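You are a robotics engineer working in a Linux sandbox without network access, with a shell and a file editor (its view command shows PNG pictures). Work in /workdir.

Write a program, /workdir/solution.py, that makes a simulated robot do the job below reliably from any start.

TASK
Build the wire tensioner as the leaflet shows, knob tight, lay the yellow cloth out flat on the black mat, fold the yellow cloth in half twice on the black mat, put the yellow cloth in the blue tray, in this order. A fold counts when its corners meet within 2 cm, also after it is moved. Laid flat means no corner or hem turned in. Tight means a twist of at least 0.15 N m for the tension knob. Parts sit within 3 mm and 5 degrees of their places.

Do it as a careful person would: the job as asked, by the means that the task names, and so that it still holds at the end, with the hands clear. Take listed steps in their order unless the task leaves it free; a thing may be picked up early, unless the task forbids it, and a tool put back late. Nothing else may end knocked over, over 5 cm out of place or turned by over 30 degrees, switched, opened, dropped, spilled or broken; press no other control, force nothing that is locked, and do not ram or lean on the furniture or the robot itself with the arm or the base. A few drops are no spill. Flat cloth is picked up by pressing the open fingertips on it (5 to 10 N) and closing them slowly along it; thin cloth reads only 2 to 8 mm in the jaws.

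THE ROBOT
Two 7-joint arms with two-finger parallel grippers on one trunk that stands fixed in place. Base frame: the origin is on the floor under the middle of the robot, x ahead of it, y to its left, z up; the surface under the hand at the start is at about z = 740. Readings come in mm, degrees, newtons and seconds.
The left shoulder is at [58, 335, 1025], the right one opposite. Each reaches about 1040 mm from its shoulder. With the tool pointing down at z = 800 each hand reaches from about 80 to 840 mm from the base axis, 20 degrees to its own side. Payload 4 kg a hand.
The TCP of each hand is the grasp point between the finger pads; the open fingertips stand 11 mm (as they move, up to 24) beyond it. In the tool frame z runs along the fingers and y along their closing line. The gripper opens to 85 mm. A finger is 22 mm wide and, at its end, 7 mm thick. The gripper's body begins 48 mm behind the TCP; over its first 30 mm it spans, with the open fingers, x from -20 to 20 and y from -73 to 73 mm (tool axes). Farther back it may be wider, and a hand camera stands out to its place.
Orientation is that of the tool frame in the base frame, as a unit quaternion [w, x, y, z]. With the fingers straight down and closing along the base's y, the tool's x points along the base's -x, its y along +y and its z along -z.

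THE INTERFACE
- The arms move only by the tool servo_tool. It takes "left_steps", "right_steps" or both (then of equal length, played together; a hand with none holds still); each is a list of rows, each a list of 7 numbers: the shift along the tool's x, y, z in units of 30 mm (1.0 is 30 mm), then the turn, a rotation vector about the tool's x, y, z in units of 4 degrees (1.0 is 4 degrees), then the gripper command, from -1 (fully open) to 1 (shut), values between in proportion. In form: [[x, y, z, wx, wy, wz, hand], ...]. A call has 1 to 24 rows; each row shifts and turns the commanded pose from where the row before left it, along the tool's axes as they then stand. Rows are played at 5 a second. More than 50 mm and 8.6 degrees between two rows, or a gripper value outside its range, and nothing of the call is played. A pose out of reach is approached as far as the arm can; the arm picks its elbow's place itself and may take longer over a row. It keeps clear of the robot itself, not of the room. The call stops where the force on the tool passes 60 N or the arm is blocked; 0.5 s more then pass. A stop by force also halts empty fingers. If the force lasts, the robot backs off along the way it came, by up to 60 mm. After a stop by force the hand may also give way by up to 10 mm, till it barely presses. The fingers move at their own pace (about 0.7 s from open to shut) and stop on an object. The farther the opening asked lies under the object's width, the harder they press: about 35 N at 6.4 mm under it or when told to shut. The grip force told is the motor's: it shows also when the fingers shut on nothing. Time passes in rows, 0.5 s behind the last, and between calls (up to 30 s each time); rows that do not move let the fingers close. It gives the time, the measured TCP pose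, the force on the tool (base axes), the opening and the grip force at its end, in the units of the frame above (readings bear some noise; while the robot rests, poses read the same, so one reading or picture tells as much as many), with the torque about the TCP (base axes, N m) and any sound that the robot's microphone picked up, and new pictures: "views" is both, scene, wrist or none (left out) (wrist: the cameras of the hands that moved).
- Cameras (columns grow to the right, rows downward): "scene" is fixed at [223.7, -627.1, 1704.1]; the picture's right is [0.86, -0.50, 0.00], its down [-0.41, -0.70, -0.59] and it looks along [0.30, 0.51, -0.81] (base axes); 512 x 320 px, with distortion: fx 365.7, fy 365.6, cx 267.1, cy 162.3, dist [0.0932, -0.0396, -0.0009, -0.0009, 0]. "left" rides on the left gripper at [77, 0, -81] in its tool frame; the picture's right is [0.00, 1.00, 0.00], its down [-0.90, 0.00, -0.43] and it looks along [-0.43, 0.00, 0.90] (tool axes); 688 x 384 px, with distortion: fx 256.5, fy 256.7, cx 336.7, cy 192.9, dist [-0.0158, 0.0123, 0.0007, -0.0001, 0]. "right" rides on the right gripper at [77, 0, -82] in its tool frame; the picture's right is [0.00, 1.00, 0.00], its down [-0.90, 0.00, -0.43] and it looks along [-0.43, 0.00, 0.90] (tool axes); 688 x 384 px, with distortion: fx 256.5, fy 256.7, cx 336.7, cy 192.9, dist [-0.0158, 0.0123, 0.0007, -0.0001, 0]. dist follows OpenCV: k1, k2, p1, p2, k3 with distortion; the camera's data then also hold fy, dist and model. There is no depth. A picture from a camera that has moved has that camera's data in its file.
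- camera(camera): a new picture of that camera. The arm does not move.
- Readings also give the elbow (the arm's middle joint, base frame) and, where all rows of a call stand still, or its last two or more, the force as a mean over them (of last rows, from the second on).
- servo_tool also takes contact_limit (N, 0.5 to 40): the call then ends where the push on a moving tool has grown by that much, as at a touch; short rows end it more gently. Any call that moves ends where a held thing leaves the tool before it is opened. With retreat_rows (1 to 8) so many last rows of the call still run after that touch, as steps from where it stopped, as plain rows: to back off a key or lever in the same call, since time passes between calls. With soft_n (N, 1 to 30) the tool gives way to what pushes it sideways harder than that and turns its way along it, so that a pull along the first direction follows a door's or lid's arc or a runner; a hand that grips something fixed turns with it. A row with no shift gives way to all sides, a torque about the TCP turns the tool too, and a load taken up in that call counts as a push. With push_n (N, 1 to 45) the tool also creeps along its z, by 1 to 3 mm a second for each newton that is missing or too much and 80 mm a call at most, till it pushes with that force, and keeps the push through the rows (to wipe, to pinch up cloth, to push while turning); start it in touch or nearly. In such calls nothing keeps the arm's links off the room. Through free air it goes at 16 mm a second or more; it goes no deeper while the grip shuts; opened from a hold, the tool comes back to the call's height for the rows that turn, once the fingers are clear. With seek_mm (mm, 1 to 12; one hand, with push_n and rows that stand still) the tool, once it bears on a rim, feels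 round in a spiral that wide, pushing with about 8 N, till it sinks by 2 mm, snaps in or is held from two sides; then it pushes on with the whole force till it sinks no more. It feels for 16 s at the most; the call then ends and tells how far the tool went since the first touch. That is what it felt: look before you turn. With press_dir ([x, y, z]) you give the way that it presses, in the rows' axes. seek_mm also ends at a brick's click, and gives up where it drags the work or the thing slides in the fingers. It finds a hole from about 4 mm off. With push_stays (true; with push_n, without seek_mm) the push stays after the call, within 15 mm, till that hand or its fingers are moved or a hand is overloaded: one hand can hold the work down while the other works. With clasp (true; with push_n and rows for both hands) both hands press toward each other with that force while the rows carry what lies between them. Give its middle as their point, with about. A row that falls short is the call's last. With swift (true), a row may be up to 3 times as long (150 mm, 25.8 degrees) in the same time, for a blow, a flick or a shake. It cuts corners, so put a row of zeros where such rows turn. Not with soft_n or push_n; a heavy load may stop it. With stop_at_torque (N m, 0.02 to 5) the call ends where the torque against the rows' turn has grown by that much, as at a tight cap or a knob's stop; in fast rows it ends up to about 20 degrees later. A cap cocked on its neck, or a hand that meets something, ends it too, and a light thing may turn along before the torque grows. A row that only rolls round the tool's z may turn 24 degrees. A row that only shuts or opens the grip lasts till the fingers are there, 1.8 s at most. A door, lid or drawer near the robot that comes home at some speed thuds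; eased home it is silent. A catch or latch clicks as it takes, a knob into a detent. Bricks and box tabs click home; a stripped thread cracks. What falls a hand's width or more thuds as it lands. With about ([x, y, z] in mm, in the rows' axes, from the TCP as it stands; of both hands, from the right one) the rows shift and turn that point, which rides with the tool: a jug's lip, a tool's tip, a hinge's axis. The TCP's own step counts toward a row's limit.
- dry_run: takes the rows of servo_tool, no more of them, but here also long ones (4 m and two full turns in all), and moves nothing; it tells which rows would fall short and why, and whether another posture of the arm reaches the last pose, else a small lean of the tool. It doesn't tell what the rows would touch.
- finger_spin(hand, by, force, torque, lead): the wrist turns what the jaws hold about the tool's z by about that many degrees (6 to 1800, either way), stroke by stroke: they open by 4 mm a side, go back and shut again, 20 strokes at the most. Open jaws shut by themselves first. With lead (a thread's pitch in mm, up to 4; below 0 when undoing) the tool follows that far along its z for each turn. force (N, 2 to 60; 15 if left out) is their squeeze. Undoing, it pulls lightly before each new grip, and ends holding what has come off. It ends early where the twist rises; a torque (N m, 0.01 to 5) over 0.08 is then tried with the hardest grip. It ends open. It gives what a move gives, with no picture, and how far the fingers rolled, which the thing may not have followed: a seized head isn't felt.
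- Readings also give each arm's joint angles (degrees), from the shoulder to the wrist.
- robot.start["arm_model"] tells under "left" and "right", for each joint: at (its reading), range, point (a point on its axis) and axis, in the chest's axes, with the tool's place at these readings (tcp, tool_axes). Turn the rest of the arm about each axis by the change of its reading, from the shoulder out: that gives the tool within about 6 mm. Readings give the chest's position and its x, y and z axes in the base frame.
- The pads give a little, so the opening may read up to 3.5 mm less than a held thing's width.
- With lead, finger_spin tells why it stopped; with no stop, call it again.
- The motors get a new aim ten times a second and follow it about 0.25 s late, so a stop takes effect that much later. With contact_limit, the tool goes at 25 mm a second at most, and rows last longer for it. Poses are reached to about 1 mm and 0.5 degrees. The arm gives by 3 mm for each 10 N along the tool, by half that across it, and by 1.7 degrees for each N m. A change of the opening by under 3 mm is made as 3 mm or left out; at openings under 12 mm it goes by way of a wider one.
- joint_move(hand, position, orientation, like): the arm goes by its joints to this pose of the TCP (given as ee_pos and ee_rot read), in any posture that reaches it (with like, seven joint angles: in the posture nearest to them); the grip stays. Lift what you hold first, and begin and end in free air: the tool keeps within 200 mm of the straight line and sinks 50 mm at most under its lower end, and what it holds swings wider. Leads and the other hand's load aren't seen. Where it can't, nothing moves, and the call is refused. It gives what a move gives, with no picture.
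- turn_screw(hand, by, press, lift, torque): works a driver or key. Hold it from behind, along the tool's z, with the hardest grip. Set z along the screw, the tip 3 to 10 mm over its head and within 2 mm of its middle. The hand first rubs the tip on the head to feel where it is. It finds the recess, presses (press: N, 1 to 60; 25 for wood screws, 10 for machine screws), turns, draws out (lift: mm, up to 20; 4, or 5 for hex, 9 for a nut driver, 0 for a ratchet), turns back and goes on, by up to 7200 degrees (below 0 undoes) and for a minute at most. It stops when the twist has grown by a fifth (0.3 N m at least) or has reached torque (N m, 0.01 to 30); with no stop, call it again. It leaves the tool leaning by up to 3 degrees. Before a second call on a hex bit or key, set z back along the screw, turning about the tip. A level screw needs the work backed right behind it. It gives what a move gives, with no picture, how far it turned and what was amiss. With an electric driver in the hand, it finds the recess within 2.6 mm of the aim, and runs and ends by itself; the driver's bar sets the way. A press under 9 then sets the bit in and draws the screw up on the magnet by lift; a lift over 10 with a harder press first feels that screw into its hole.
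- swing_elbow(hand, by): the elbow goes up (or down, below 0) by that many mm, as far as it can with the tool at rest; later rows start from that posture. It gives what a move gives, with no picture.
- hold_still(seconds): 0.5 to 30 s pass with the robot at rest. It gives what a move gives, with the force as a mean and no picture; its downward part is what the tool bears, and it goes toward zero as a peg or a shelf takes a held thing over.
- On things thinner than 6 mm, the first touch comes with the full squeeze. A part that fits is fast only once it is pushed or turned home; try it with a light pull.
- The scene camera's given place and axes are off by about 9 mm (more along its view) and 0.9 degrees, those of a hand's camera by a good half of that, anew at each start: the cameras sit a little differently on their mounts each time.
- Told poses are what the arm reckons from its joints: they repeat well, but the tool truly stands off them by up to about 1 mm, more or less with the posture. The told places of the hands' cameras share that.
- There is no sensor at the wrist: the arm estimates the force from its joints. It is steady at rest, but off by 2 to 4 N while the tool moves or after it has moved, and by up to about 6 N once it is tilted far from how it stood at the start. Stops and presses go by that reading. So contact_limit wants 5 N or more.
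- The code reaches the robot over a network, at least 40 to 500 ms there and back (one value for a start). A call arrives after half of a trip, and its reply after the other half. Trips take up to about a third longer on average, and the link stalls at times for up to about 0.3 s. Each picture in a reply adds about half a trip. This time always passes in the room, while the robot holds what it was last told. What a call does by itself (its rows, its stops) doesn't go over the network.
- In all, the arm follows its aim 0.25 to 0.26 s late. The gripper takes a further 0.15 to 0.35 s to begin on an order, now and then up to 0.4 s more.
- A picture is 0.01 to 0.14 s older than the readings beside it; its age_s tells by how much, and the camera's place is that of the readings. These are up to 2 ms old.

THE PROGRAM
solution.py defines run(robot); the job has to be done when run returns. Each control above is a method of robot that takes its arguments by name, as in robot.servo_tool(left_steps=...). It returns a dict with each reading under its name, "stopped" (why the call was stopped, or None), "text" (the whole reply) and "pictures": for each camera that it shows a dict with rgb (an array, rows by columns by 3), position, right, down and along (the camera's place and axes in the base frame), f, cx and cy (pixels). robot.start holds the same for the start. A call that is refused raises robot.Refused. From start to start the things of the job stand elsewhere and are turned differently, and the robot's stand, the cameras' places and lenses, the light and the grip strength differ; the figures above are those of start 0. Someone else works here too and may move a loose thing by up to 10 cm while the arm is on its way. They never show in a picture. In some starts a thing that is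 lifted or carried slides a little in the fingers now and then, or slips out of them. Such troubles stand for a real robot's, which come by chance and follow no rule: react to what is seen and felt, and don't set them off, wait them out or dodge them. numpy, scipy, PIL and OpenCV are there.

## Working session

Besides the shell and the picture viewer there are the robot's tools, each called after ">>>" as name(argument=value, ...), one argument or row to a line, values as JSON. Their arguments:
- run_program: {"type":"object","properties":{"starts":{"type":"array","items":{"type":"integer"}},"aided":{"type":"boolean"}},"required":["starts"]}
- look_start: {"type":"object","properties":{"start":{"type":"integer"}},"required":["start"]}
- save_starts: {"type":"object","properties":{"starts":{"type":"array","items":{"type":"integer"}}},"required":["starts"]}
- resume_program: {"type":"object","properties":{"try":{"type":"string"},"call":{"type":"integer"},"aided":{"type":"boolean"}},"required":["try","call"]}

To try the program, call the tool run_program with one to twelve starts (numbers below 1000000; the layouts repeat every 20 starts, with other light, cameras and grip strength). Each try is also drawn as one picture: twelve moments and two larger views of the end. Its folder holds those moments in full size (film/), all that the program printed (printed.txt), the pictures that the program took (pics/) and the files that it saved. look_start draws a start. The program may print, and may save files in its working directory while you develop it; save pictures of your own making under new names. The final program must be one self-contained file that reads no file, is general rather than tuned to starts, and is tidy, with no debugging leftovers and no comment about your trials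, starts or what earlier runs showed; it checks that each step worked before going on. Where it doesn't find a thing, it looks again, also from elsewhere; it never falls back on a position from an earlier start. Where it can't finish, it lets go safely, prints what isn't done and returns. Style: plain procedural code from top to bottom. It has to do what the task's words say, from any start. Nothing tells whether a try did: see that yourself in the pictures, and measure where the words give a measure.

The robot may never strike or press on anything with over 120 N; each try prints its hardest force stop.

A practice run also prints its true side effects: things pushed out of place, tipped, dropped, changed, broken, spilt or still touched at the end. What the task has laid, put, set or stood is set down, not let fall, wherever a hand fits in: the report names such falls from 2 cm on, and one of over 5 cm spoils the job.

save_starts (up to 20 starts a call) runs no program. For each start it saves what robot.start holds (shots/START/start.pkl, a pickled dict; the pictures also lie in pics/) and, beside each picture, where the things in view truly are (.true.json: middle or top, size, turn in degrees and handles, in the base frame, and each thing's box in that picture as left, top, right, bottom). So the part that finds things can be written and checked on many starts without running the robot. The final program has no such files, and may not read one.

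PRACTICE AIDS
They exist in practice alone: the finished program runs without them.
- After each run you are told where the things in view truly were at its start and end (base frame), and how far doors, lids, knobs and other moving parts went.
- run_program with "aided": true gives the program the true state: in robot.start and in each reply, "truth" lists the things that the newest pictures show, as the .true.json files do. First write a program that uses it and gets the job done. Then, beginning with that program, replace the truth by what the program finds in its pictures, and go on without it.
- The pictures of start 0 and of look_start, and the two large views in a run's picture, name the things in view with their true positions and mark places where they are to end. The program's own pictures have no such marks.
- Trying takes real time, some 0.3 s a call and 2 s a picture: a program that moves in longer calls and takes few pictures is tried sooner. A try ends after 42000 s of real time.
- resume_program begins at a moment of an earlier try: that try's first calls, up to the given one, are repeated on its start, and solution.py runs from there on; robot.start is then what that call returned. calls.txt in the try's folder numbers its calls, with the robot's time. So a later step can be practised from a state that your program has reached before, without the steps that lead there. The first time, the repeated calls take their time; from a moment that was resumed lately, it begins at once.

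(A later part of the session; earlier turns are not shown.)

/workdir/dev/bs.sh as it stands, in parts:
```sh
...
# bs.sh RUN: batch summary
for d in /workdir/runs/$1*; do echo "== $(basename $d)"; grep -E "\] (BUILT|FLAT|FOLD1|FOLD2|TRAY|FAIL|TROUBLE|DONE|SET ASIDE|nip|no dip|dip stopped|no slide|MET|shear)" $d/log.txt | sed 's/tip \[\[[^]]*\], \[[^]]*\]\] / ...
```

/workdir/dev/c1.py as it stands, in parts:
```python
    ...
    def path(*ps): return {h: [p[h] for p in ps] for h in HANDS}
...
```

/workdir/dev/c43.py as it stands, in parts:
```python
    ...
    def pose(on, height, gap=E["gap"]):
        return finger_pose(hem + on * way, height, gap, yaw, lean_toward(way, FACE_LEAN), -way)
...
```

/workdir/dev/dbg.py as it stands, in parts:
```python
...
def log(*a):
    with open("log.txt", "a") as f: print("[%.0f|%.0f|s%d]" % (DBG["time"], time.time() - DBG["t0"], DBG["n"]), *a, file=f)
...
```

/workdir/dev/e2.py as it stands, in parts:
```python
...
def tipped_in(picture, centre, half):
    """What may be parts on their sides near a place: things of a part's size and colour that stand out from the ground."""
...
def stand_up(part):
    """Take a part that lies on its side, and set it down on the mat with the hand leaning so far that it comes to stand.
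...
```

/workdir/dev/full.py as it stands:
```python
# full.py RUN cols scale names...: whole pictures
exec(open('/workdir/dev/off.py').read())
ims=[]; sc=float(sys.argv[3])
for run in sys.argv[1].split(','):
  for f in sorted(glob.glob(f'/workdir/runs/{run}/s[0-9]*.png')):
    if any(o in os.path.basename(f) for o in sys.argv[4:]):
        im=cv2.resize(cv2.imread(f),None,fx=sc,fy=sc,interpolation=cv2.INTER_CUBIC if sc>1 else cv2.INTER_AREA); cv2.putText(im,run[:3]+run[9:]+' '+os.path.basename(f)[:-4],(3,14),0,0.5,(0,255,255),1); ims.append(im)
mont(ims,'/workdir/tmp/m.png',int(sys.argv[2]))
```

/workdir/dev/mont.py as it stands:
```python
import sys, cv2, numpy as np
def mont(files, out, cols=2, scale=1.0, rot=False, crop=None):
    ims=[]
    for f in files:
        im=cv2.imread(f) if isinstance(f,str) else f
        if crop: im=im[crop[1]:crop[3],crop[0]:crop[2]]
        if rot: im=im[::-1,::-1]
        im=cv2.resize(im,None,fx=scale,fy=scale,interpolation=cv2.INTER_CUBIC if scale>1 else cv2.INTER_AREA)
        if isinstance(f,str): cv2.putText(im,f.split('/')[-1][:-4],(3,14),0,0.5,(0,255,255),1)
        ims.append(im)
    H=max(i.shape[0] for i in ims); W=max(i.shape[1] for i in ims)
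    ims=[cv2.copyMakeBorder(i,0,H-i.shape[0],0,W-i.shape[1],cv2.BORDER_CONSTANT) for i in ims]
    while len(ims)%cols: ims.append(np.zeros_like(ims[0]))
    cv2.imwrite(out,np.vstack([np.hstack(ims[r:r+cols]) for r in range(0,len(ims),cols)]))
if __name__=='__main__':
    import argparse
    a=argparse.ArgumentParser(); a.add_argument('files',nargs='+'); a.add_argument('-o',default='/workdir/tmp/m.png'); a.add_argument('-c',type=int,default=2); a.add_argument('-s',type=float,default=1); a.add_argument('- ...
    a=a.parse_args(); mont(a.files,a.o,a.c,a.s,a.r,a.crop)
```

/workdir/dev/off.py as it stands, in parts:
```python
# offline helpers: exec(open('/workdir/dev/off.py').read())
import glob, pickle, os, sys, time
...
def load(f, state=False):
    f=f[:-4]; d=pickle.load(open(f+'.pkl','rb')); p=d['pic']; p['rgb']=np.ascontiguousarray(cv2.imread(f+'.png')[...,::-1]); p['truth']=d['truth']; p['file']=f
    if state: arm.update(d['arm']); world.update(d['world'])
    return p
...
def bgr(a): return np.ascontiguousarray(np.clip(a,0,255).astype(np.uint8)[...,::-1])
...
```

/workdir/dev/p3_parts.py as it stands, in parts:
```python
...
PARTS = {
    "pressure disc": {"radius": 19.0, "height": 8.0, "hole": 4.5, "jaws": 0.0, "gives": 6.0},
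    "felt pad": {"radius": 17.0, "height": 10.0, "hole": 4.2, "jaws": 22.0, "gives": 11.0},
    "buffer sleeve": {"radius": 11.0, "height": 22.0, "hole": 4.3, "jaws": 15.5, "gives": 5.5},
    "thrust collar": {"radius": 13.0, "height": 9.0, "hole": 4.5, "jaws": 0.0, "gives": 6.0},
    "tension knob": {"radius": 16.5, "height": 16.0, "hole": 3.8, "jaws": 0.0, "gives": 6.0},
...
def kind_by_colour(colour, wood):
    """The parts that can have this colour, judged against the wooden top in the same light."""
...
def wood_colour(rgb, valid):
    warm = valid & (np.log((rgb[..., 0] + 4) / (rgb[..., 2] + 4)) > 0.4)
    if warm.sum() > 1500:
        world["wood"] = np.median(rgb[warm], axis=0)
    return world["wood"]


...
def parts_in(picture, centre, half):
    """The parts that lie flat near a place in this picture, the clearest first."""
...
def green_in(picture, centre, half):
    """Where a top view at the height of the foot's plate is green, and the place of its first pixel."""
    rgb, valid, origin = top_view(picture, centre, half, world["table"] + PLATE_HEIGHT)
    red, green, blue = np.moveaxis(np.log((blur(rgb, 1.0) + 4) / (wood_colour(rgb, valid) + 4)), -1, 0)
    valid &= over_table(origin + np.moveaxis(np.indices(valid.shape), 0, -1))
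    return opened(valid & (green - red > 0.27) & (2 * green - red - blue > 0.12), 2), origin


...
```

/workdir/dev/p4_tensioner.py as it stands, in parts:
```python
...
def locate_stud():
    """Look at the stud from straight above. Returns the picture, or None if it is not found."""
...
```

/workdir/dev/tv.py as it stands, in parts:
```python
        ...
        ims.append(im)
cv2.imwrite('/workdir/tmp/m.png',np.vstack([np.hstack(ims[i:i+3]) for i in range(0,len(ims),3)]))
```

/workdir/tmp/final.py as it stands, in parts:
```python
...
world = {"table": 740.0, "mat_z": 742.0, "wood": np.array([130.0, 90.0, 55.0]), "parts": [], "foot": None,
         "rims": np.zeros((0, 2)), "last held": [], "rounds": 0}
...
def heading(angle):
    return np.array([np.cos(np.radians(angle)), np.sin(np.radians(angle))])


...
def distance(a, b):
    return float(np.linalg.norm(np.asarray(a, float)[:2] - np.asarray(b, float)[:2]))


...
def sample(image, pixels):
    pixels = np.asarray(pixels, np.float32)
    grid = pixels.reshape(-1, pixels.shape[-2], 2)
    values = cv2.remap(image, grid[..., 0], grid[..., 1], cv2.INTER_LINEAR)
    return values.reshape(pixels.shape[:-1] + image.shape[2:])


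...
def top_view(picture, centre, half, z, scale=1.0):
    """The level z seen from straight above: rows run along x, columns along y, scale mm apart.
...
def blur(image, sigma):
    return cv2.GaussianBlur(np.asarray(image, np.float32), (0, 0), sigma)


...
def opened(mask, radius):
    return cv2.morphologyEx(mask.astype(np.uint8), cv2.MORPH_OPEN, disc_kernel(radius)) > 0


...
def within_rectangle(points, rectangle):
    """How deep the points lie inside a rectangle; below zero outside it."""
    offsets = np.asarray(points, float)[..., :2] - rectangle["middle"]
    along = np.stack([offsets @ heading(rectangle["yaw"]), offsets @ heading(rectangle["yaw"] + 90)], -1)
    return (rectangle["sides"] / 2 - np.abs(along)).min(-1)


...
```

```bash
cd /workdir/dev; for s in 160 161 162 163 164 170; do echo == $s; grep -h "TIPPED\|STOOD\|DROP lean\|force on\|passed\|60 N\|blocked\|BUILT" ../runs/125_start$s/log.txt | sed 's/np.float64//g; s/array//g; s/  */ /g; s/\(\.[0-9]\)[0-9]*/\1/g; s/the commanded pose.*//' | sed "s/'kind': //; s/'radius.*'score'//" | cut -c1-190; done
```

```text
== 160
[371|290|s86] !! stopped in row 5 (right hand): the force on the tool passed its limit at 60 N (the readings are from after the stop); 
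[577|555|s120] DROP leaning buffer sleeve [574. 77.]
[653|613|s140] TIPPED {'buffer sleeve', 'top': ([536.9, 108.4, 763.8]), 'axis': (0.0), : (-2.0)} 0.0 [ 0.5 -0. 0.5 0.2 0.3 0. ] 19.8
[666|624|s140] STOOD [-0.1 0. -0.5 0. -0.2 -0.1] 19.8 [ 80.8 79.5 54.2 75.8 8.3 37.8 -100.5] [ 0.9 0.6 -1.9]
[740|676|s155] TIPPED {'buffer sleeve', 'top': ([ 466.8, -166.3, 761.8]), 'axis': (37.8), : (-3.0)} -142.1 [-0.5 -0.4 -0. 0. 0. -0.4] 19.8
[748|684|s155] STOOD [ 1.2 -0.3 -1.3 0.2 0.1 0.2] 19.2 [ 85.3 87.5 70.2 76.1 -21.2 39.2 -79.4] [ 1.3 0.7 -0.6]
[822|737|s170] TIPPED {'buffer sleeve', 'top': ([ 507.4, -170.7, 761.8]), 'axis': (-18.4), : (-4.0)} -198.4 [-0.1 -0.4 -0.5 -0.1 -0.3 -0.3] 19.8
[830|744|s170] STOOD [ 0.4 0. 0.4 -0.2 -0. 0.1] 19.8 [ 87.5 94.1 81.6 76.2 -39.4 44.2 -68. ] [0.9 0.5 2. ]
[1198|1319|s216] BUILT
== 161
[175|137|s43] !! stopped in row 8 (right hand): the force on the tool passed its limit at 60 N (the readings are from after the stop); 
[191|151|s45] !! stopped in row 8 (right hand): the force on the tool passed its limit at 60 N (the readings are from after the stop); 
[210|167|s46] !! stopped in row 1 (right hand): the force on the tool passed its limit at 98 N (the readings are from after the stop); 
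[550|491|s106] DROP leaning buffer sleeve [475. 30.]
== 162
[223|159|s44] TIPPED {'pressure disc', 'top': ([ 781.4, -370.7, 777.6]), 'axis': (0.0), : (-12.0)} -180.0 [ 0. -0.2 0. -0.2 -0.1 0. ] 36.9
[233|169|s44] STOOD [ 1.6 -0.9 1.8 -0.1 0. -0.4] 36.9 [ 76.4 73.8 45.1 85.1 30.5 31.6 -117.4] [-0.3 2.5 7.9]
[503|436|s89] !! stopped in row 1 (right hand): the arm was blocked (hand on something outside); 
[515|459|s90] !! stopped in row 5 (right hand): the force on the tool passed its limit at 60 N (the readings are from after the stop); 
[546|521|s92] !! stopped in row 1 (right hand): the arm was blocked (hand on something outside); 
[564|557|s93] !! stopped in row 1 (right hand): the force on the tool passed its limit at 97 N (the readings are from after the stop); 
[693|715|s114] DROP leaning buffer sleeve [574. 30.]
== 163
[332|300|s83] !! stopped in row 12 (right hand): the force on the tool passed its limit at 61 N (the readings are from after the stop); 
[412|403|s96] DROP leaning buffer sleeve [624. 31.]
[536|498|s132] TIPPED {'buffer sleeve', 'top': ([ 436.5, -249.5, 762. ]), 'axis': (123.6), : (-2.8)} -236.3 [-0.3 -0. 0.8 0. -0. -0. ] 20.7
[544|507|s132] STOOD [-0.2 -0.7 0.2 0.1 -0.1 0.1] 20.7 [ 75. 79.8 55.8 77.2 6.9 31.2 -96. ] [-0.5 0.7 0.8]
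[603|552|s147] TIPPED {'buffer sleeve', 'top': ([ 679.8, -524.1, 762. ]), 'axis': (-26.5), : (-4.7)} -206.5 [-0.5 0.4 -0.2 0.2 -0. -0.1] 20.7
[614|561|s147] STOOD [ 0.2 -0.3 0.2 0.1 -0.1 -0.2] 20.7 [ 76.8 82.5 61.1 77.5 -4.1 30.8 -88.1] [0. 0.1 2.2]
== 164
[523|459|s118] DROP leaning buffer sleeve [475. 80.]
[602|518|s138] TIPPED {'buffer sleeve', 'top': ([514.9, 53.7, 763.8]), 'axis': (113.9), : (-3.7)} -66.0 [ 0.2 -0.4 1.3 0.3 -0.1 -0.1] 20.4
[613|530|s138] STOOD [-0.2 0.6 0.2 0.2 0.2 -0. ] 20.4 [ 63. 64.5 -1.6 86.2 71. 65.2 -147.5] [-0.6 2. 2. ]
[688|584|s153] TIPPED {'buffer sleeve', 'top': ([527.4, -59.3, 763.8]), 'axis': (45.0), : (-3.1)} -135.0 [ 0.1 -0.3 -0.2 -0.3 -0.3 -0.1] 20.4
[698|593|s153] STOOD [-0.4 -0.4 -0.7 0.1 0.4 0.1] 20.4 [ 70.7 64.6 11.6 87.1 61.6 56.1 -143.7] [-2.6 2.8 2.9]
[984|924|s210] DROP leaning tension knob [475. 80.]
[1260|1444|s240] BUILT
== 170
[525|424|s105] DROP leaning buffer sleeve [575. 80.]
[612|486|s125] TIPPED {'buffer sleeve', 'top': ([527. , 92.5, 763.6]), 'axis': (-45.0), : (-2.7)} -45.0 [ 0.5 -0.6 0.1 -0. -0.2 0.2] 20.5
[624|497|s125] STOOD [-0.2 -0.3 0.6 0.3 0.1 -0.1] 20.5 [ 78.1 76.7 47.7 75.1 18.9 39.2 -107.4] [-0.8 0.1 -1.9]
[977|766|s192] DROP leaning tension knob [575. 80.]
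[1314|1348|s219] BUILT
```

```bash
cd /workdir/dev; cat > tl.sh <<'E'
#!/bin/bash
# tl.sh RUN_startN from to : compact tensioner log
awk -F'[][|]' -v a=$2 -v b=$3 '$2>=a && $2<=b' ../runs/$1/log.txt | grep -v "in hand\|in place\|mount\|\] mat\|FETCHED\|DROP [bfpt]" | sed 's/np.float64//g; s/array//g; s/  */ /g; s/\(\.[0-9][0-9]\)[0-9]*/\1/g; s/the commanded pose.*//; s/(the readings.*//; s/\.0\([],]\)/\1/g; s/|[0-9]*|/|/; s/pressure //g; s/ pad//g; s/buffer //g; s/thrust //g; s/tension //g; s/stopped in row//; s/(right hand)//' | sed "s/'//g; s/, sides.*//; s/\([0-9][0-9][0-9]\)\.[0-9]*/\1/g; s/\(gripped [a-z]* [0-9.]* [0-9.]*\).*/\1/; s/\(down [-0-9.]* [0-9.]*\).*/\1/; s/\(enter [A-Za-z]* [-0-9.]*\).*/\1/" | cut -c1-${4:-150}
E
chmod +x tl.sh; ./tl.sh 125_start161 130 215; ./tl.sh 125_start162 470 570; ./tl.sh 125_start163 315 335; ./tl.sh 125_start160 350 375
```

```text
[130|s32] LIES [([409, -283, 752], 27), ([416, -209, 764], 154)] foot [402, -233, 791]
[135|s33] rim disc [ 401 -231 769] 0.46
[136|s34] rim disc [ 401 -231 769] 0.46
[138|s35] stud [ 401 -233] [ 401 -232 761] 0.58 [ 401 -232 842] 0.94 0.0
[142|s36] rim disc [ 402 -232 769] 0.46
[143|s37] rim disc [ 402 -232 769] 0.48
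[156|s41] search [(felt, [286, -354], (0.95)), (felt, [547, -392], (0.92)), (collar, [286, -412], (0.91)), (sleeve, [525, -237], (0.87)), (disc, [408,
[166|s43] rim disc [ 408 -282 747] 0.53
[175|s43] !!  8 : the force on the tool passed its limit at 60 N 
[184|s45] rim disc [ 408 -283 747] 0.53
[191|s45] !!  8 : the force on the tool passed its limit at 60 N 
[210|s46] !!  1 : the force on the tool passed its limit at 98 N 
[471|s86] rim disc [ 728 -392 759] 0.35
[489|s88] rim disc [ 730 -386 759] 0.32
[503|s89] !!  1 : the arm was blocked (hand on something outside); 
[515|s90] !!  5 : the force on the tool passed its limit at 60 N 
[546|s92] !!  1 : the arm was blocked (hand on something outside); 
[564|s93] !!  1 : the force on the tool passed its limit at 97 N 
[570|s93] gripped disc 0.0 23.2
[317|s81] rim felt [ 490 -412 790 ] 0.85
[323|s83] rim disc [ 480 -365 748 ] 0.54
[332|s83] !!  12 : the force on the tool passed its limit at 61 N 
[357|s83] search [(felt, [379, -214], (0.94)), (sleeve, [743, -266], (0.89)), (collar, [453, -411], (0.87)), (knob, [606, -191], (0.82)), (felt, [398,
[363|s85] rim felt [ 378 -214 761] 0.85
[371|s86] !!  5 : the force on the tool passed its limit at 60 N 
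[371|s87] rim felt [ 378 -214 761] 0.85
```

```bash
cd /workdir/dev; python3 - <<'E'
exec(open('/workdir/dev/off.py').read())
ims=[]
for r,n in [('161','043'),('161','046'),('162','089'),('162','093'),('163','083'),('160','085'),('147','dropped'),('148','dropped'),('154','dropped'),('157','dropped'),('165','dropped'),('169','dropped')]:
    fs=sorted(glob.glob(f'/workdir/runs/125_start{r}/s{n}*.png' if n!='dropped' else f'/workdir/runs/125_start{r}/s*locate_stud.png')); f=fs[-1]
    im=cv2.imread(f)[:300,144:544].copy(); cv2.putText(im,r+' '+os.path.basename(f)[:-4],(3,14),0,0.5,(0,255,255),1); ims.append(im)
mont(ims,'/workdir/tmp/m.png',4)
E
awk '$2>=160 && $2<=212' ../runs/125_start161/calls.txt | cut -c1-100 | tr '\n' ';'; for s in 147 148 154 157 165 169 161 162; do echo; echo == $s; grep "LIES" ../runs/125_start$s/log.txt | tail -1 | cut -c1-150;  grep "\] search" ../runs/125_start$s/log.txt | tail -1 | sed 's/np.float64//g; s/\.0\([],]\)/\1/g' | cut -c1-420; done
```

```text
111 160.7 s servo_tool;112 161.1 s camera;113 163.1 s servo_tool;114 164.1 s servo_tool;115 165.0 s servo_tool;116 166.5 s servo_tool;117 166.9 s camera;118 168.4 s servo_tool;119 169.7 s servo_tool;120 170.7 s servo_tool;121 172.7 s servo_tool;122 175.2 s servo_tool;123 176.6 s servo_tool;124 178.3 s servo_tool;125 178.7 s camera;126 180.7 s servo_tool;127 181.6 s servo_tool;128 182.6 s servo_tool;129 184.2 s servo_tool;130 184.6 s camera;131 186.0 s servo_tool;132 187.0 s servo_tool;133 188.8 s servo_tool;134 191.3 s servo_tool;135 192.6 s servo_tool;136 195.6 s servo_tool;137 196.0 s camera;138 198.1 s servo_tool;139 199.6 s servo_tool;140 200.9 s servo_tool;141 201.8 s servo_tool;142 203.1 s servo_tool;143 206.7 s servo_tool;144 207.6 s servo_tool;145 208.5 s servo_tool;146 209.9 s servo_tool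;147 211.3 s servo_tool;
== 147
[304|229|s63] LIES [([531.0, -184.0, 753.0], 0), ([574.0, -205.0, 745.0], 180)] foot [486.0, -234.0, 791.0]
[545|462|s116] search [('thrust collar', [586, -472], (0.91)), ('buffer sleeve', [775, -231], (0.89)), ('tension knob', [659, -414], (0.85)), ('felt pad', [532, -180], (0.67))] {'middle': array([ 485.4, -242.8]), 'sides': array([100.,  80.]), 'yaw': 134.11859893798828} 1975

== 148
[234|189|s60] LIES [([616.0, -297.0, 745.0], 0), ([419.0, -187.0, 746.0], 4)] foot [299.0, -270.0, 791.0]
[265|211|s69] search [('pressure disc', [376, -304], (0.96)), ('thrust collar', [358, -437], (0.9)), ('buffer sleeve', [493, -266], (0.88)), ('felt pad', [354, -235], (0.77)), ('felt pad', [321, -212], (0.76)), ('tension knob', [494, -189], (0.68))] {'middle': array([ 300.8, -269.9]), 'sides': array([100.,  80.]), 'yaw': 57.38076400756836} 1397

== 154
[298|223|s60] LIES [([500.0, -389.0, 751.0], 25), ([459.0, -472.0, 771.0], 21)] foot [463.0, -442.0, 791.0]
[408|303|s87] search [('thrust collar', [675, -245], (0.91)), ('buffer sleeve', [679, -408], (0.9)), ('tension knob', [733, -263], (0.88)), ('pressure disc', [500, -391], (0.82)), ('felt pad', [458, -473], (0.64)), ('tension knob', [937, -506], (0.62)), ('tension knob', [935, -528], (0.5))] {'middle': array([ 463.5, -441.5]), 'sides': array([100.,  80.]), 'yaw': 43.2642936706543} 1539

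== 157
[339|257|s77] LIES [([298.0, -211.0, 759.0], 1), ([387.0, -286.0, 745.0], 0)] foot [304.0, -254.0, 793.0]
[384|293|s95] search [('thrust collar', [570, -411], (0.94)), ('felt pad', [388, -285], (0.89)), ('buffer sleeve', [527, -340], (0.87)), ('tension knob', [477, -314], (0.82)), ('felt pad', [297, -211], (0.8)), ('pressure disc', [300, -284], (0.63))] {'middle': array([ 303.9, -252.2]), 'sides': array([100.,  80.]), 'yaw': 63.43495178222656} 0

== 165
[225|183|s56] LIES [([314.0, -499.0, 745.0], 0), ([328.0, -237.0, 745.0], 0)] foot [416.0, -389.0, 791.0]
[302|246|s81] search [('pressure disc', [503, -448], (0.93)), ('thrust collar', [572, -306], (0.91)), ('buffer sleeve', [629, -232], (0.83)), ('tension knob', [630, -435], (0.82)), ('pressure disc', [471, -401], (0.74)), ('tension knob', [777, -577], (0.63))] {'middle': array([ 414.7, -388.1]), 'sides': array([100.,  80.]), 'yaw': -10.304847717285156} 2394

== 169
[293|226|s62] LIES [([405.0, -330.0, 745.0], 0), ([272.0, -275.0, 753.0], 25)] foot [307.0, -328.0, 793.0]
[334|255|s71] search [('pressure disc', [345, -312], (0.93)), ('felt pad', [406, -330], (0.92)), ('buffer sleeve', [570, -521], (0.9)), ('thrust collar', [432, -520], (0.9)), ('tension knob', [344, -546], (0.81)), ('felt pad', [272, -275], (0.58))] {'middle': array([ 303. , -338.5]), 'sides': array([100.,  80.]), 'yaw': -24.07550048828125} 1544

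== 161
[556|495|s107] LIES [([495.0, -3.0, 752.0], 90)] foot [396.0, -229.0, 791.0]
[645|564|s133] search [('thrust collar', [287, -413], (0.94)), ('tension knob', [429, -470], (0.82)), ('tension knob', [744, -436], (0.58)), ('tension knob', [741, -460], (0.49))] {'middle': array([ 395.2, -233.2]), 'sides': array([100.,  80.]), 'yaw': 25.7960262298584} 294

== 162
[700|719|s115] LIES [([614.0, -361.0, 751.0], 0)] foot [729.0, -313.0, 791.0]
[795|787|s141] search [('buffer sleeve', [588, 23], (0.94)), ('thrust collar', [632, -200], (0.94)), ('tension knob', [370, -294], (0.78))] {'middle': array([ 722.6, -314.7]), 'sides': array([100.,  80.]), 'yaw': 101.040940284729} 1215
```

View /workdir/tmp/m.png

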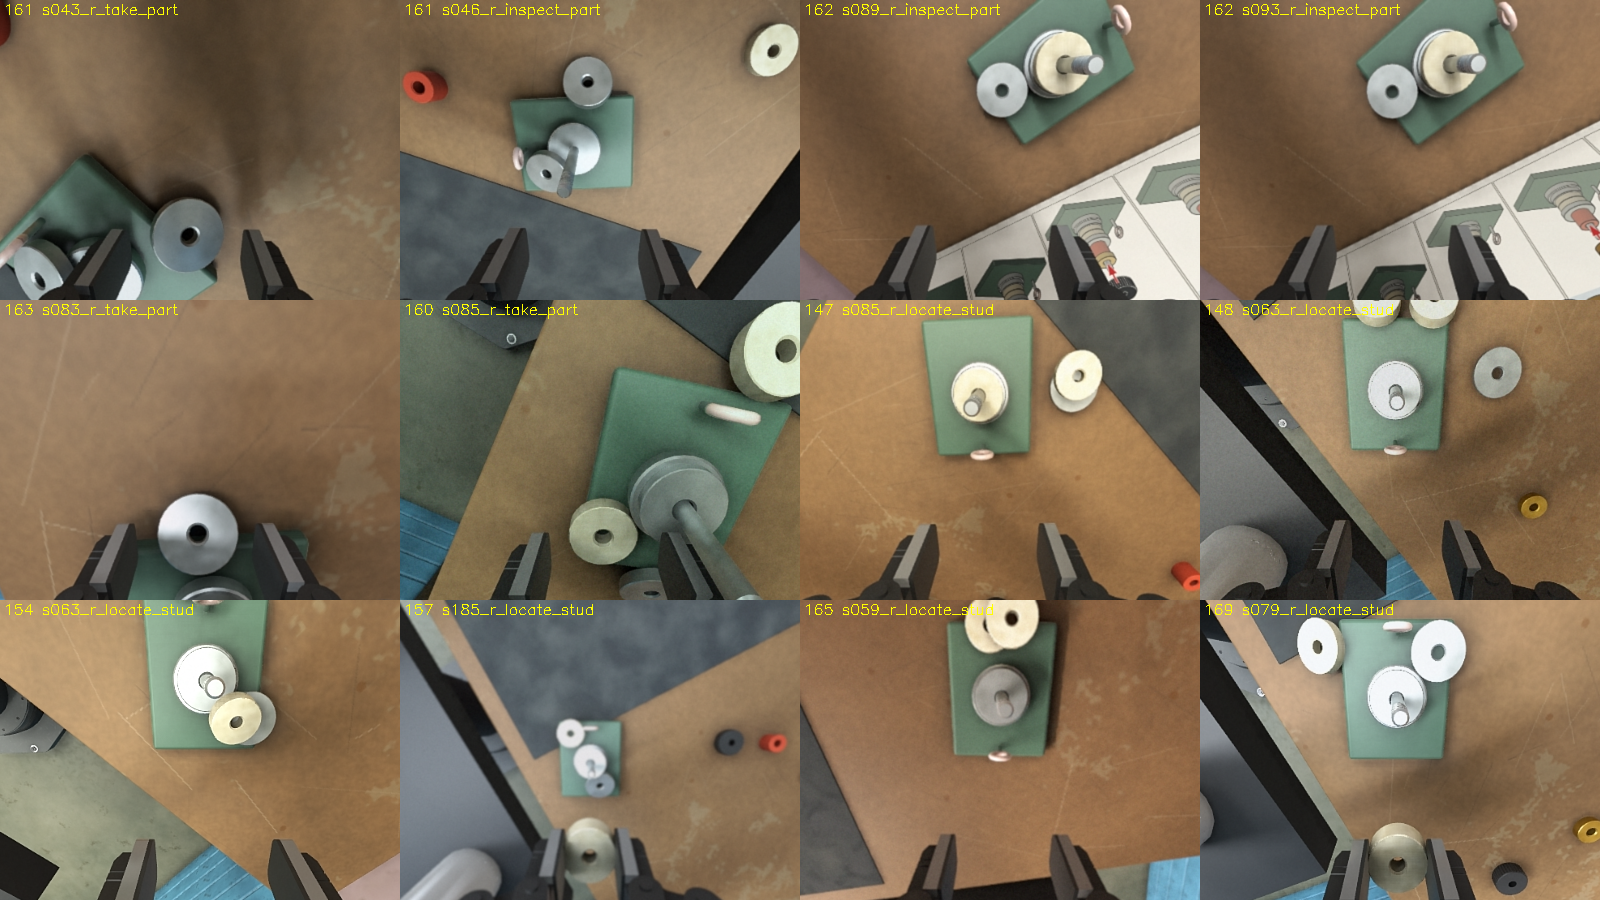

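```bash
cd /workdir/dev; ./tl.sh 125_start162 700 810 130 | grep -v "rim\|stud"; ls ../runs/125_start162/s1[2-4]*.png ../runs/125_start161/s1[1-3]*.png | grep -v search | sed 's/.*125_start//' | tr '\n' ' '; python3 - <<'E'
exec(open('/workdir/dev/off.py').read())
for run,pat in (('125_start161','11[3-9]_r_search'),('125_start162','1[2-4]?_r_inspect')):
  for f in sorted(glob.glob(f'/workdir/runs/{run}/s{pat}*.png')):
    p=load(f,True); t=p['truth'].get('buffer sleeve'); c=np.array(t[0]['centre'] if t else [588,23,753.])
    rgb,v,o=top_view(p,c,150,c[2]+8); wood=wood_colour(rgb,v); col=np.median(rgb[143:158,143:158].reshape(-1,3),0)
    r=np.log((col+4)/(wood+4))
    print(f[23:32],t and (t[0]['centre'],t[0]['tilt']),col.round(),wood.round(),'warm %.2f'%(r[0]-r[1]),[(q['kind'][:3],round(q['score'],1)) for q in tipped_in(p,c,60)],[(q['kind'][:3],round(q['score'],2)) for q in parts_in(p,c,60)])
E
python3 full.py 125_start162 3 0.7 s124 s133 s142; cp ../tmp/m.png ../tmp/m1.png
```

```text
[700|s115] LIES [([614, -361, 751], 0)] foot [729, -313, 791]
[740|s124] search [(collar, [632, -201], (0.91)), (knob, [370, -295], (0.78)), (knob, [907, -556], (0.62))] {middle: ([ 722, -314]
[766|s132] search [(collar, [632, -201], (0.93)), (sleeve, [588, 23], (0.9)), (knob, [370, -294], (0.79)), (knob, [907, -555], (0.
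[795|s141] search [(sleeve, [588, 23], (0.94)), (collar, [632, -200], (0.94)), (knob, [370, -294], (0.78))] {middle: ([ 722, -314]
[799|s142] TROUBLE the sleeve could not be found and picked up
[805|s142] DONE [build the tensioner, lay the cloth out flat, fold the cloth twice, put the cloth in the tray]
161/s110_r_locate_stud.png 161/s111_r_on_stack.png 161/s112_r_on_stack.png 161/s125_r_stand_up.png 161/s134_r_stand_up.png 162/s120_r_on_stack.png 162/s133_r_inspect_part.png 162/s142_r_inspect_part.png 161/s113_ ([495.0, -3.0, 752.0], 90) [0. 0. 0.] [128. 104.  75.] warm -0.20 [] []
161/s114_ ([495.0, -3.0, 752.0], 90) [0. 0. 0.] [162. 134.  98.] warm -0.19 [] []
161/s115_ ([495.0, -3.0, 752.0], 90) [0. 0. 0.] [124. 101.  75.] warm -0.20 [] []
161/s116_ ([495.0, -3.0, 752.0], 90) [0. 0. 0.] [140. 115.  86.] warm -0.19 [] []
161/s117_ ([495.0, -3.0, 752.0], 90) [200.  84.  62.] [155. 128.  94.] warm 0.66 [('buf', np.float64(-13.0))] []
161/s118_ ([495.0, -3.0, 752.0], 90) [213.  93.  71.] [151. 123.  88.] warm 0.60 [('buf', np.float64(-4.0))] []
161/s119_ ([495.0, -3.0, 752.0], 90) [0. 0. 0.] [145. 119.  86.] warm -0.20 [] []
162/s133_ None [254. 148. 120.] [212. 169. 124.] warm 0.31 [] []
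162/s142_ None [254. 149. 120.] [192. 153. 112.] warm 0.30 [] []
```

View /workdir/tmp/m1.png

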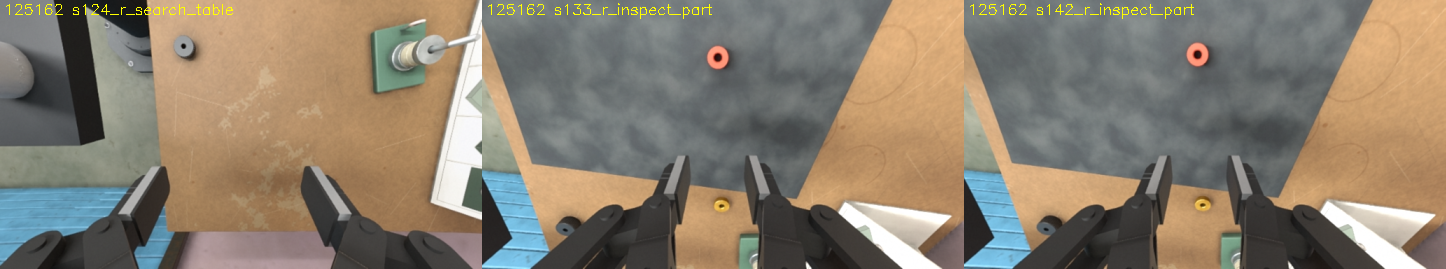

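```bash
cd /workdir/dev; cat > cw.py <<'E'
exec(open('/workdir/dev/off.py').read())
import collections
R=collections.defaultdict(list); bad=collections.Counter()
for f in [f for r in ('110','121','122','124','125') for pat in ('inspect_part','stand_up') for f in sorted(glob.glob(f'/workdir/runs/{r}_*/s*{pat}.png'))]:
    p=load(f,True)
    for k in PARTS:
        for t in p['truth'].get(k,[]):
            c=np.array(t['centre'])
            if distance(c,p['position'])>30: continue
            rgb,v,o=top_view(p,c,150,t['foot_top_z'][1] if t['tilt']%180<8 else c[2]+4); wood=wood_colour(rgb,v)
            side=60<t['tilt']<120
            face=150+(4 if side else (PARTS[k]['radius']+4.7)/2)*heading(np.arange(0,360,15)).T
            col=np.median(sample(rgb,face[:,::-1]),axis=0); r=np.log((col+4)/(wood+4))
            R[(k,within_rectangle(c,world['mat'])>30,side)].append((r[0]-r[1],r[1]-r[2],r[1]))
            if k not in kind_by_colour(col,wood): bad[(f[14:26],k,tuple((np.array([r[0]-r[1],r[1]-r[2],r[1]])).round(1).tolist()))]+=1
for k in sorted(R): v=np.array(R[k]); print(k[0],'mat'*int(k[1]),'side'*k[2],len(v),'warm',v[:,0].min().round(2),v[:,0].max().round(2),'yel',v[:,1].min().round(2),v[:,1].max().round(2),'green',v[:,2].min().round(2),v[:,2].max().round(2))
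print(bad)
E
python3 cw.py
```

```text
buffer sleeve   47 warm 0.33 0.66 yel -0.11 0.01 green -0.37 0.04
buffer sleeve  side 8 warm 0.6 0.64 yel -0.02 0.0 green -0.25 -0.17
buffer sleeve mat  12 warm 0.45 0.67 yel -0.1 -0.02 green -0.41 0.1
buffer sleeve mat side 10 warm 0.44 0.64 yel -0.09 -0.04 green -0.49 0.04
felt pad   180 warm -0.31 -0.18 yel -0.38 -0.13 green 0.41 0.87
felt pad mat  22 warm -0.26 -0.2 yel -0.29 -0.14 green 0.53 0.8
pressure disc   177 warm -0.34 -0.18 yel -0.4 -0.21 green -0.01 0.9
pressure disc mat  18 warm -0.29 -0.22 yel -0.41 -0.28 green 0.16 1.08
tension knob   50 warm -0.28 -0.23 yel -0.34 -0.27 green -0.57 -0.03
tension knob mat  3 warm -0.24 -0.23 yel -0.33 -0.32 green -0.13 -0.0
thrust collar   53 warm -0.3 0.01 yel -0.26 0.63 green -0.01 0.87
Counter({('121_start124', 'thrust collar', (-0.20000000298023224, -0.30000001192092896, 0.4000000059604645)): 1})
```

```bash
cd /workdir/dev; cat > tq.py <<'E'
exec(open('/workdir/dev/off.py').read())
ims=[]
for f in sorted(glob.glob(f'/workdir/runs/{sys.argv[1]}_*/s*stand_up.png'))[:int(sys.argv[2])]:
    p=load(f,True); c=p['position']
    rgb, valid, origin = top_view(p, c, 150, world["table"] + 14)
    wood, tones = wood_colour(rgb, valid), np.log(blur(rgb, 1.0) + 4)
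    change = tones - np.log(cv2.medianBlur(np.uint8(rgb), 61) + 4.0)
    odd = (np.ptp(change, axis=-1) > 0.25) | (np.abs(change[..., 1]) > 0.25)
    odd &= (np.ptp(tones - np.log(wood + 4), axis=-1) > 0.3) & ~green_in(p, c, 150)[0]
    im=cv2.resize(bgr(rgb[110:190,110:190]),None,fx=2,fy=2); m=cv2.resize(np.uint8(opened(odd,3)[110:190,110:190]),None,fx=2,fy=2)
    cv2.drawContours(im,cv2.findContours(m,cv2.RETR_LIST,1)[0],-1,(0,255,0),1)
    cv2.putText(im,f[23:31]+' '+''.join(q['kind'][0] for q in tipped_in(p,c,60) if distance(q['top'],c)<30),(2,12),0,0.45,(0,255,255),1); ims.append(im)
mont(ims,'/workdir/tmp/m.png',9)
E
python3 tq.py 125 45
```

```text
(no output)
```

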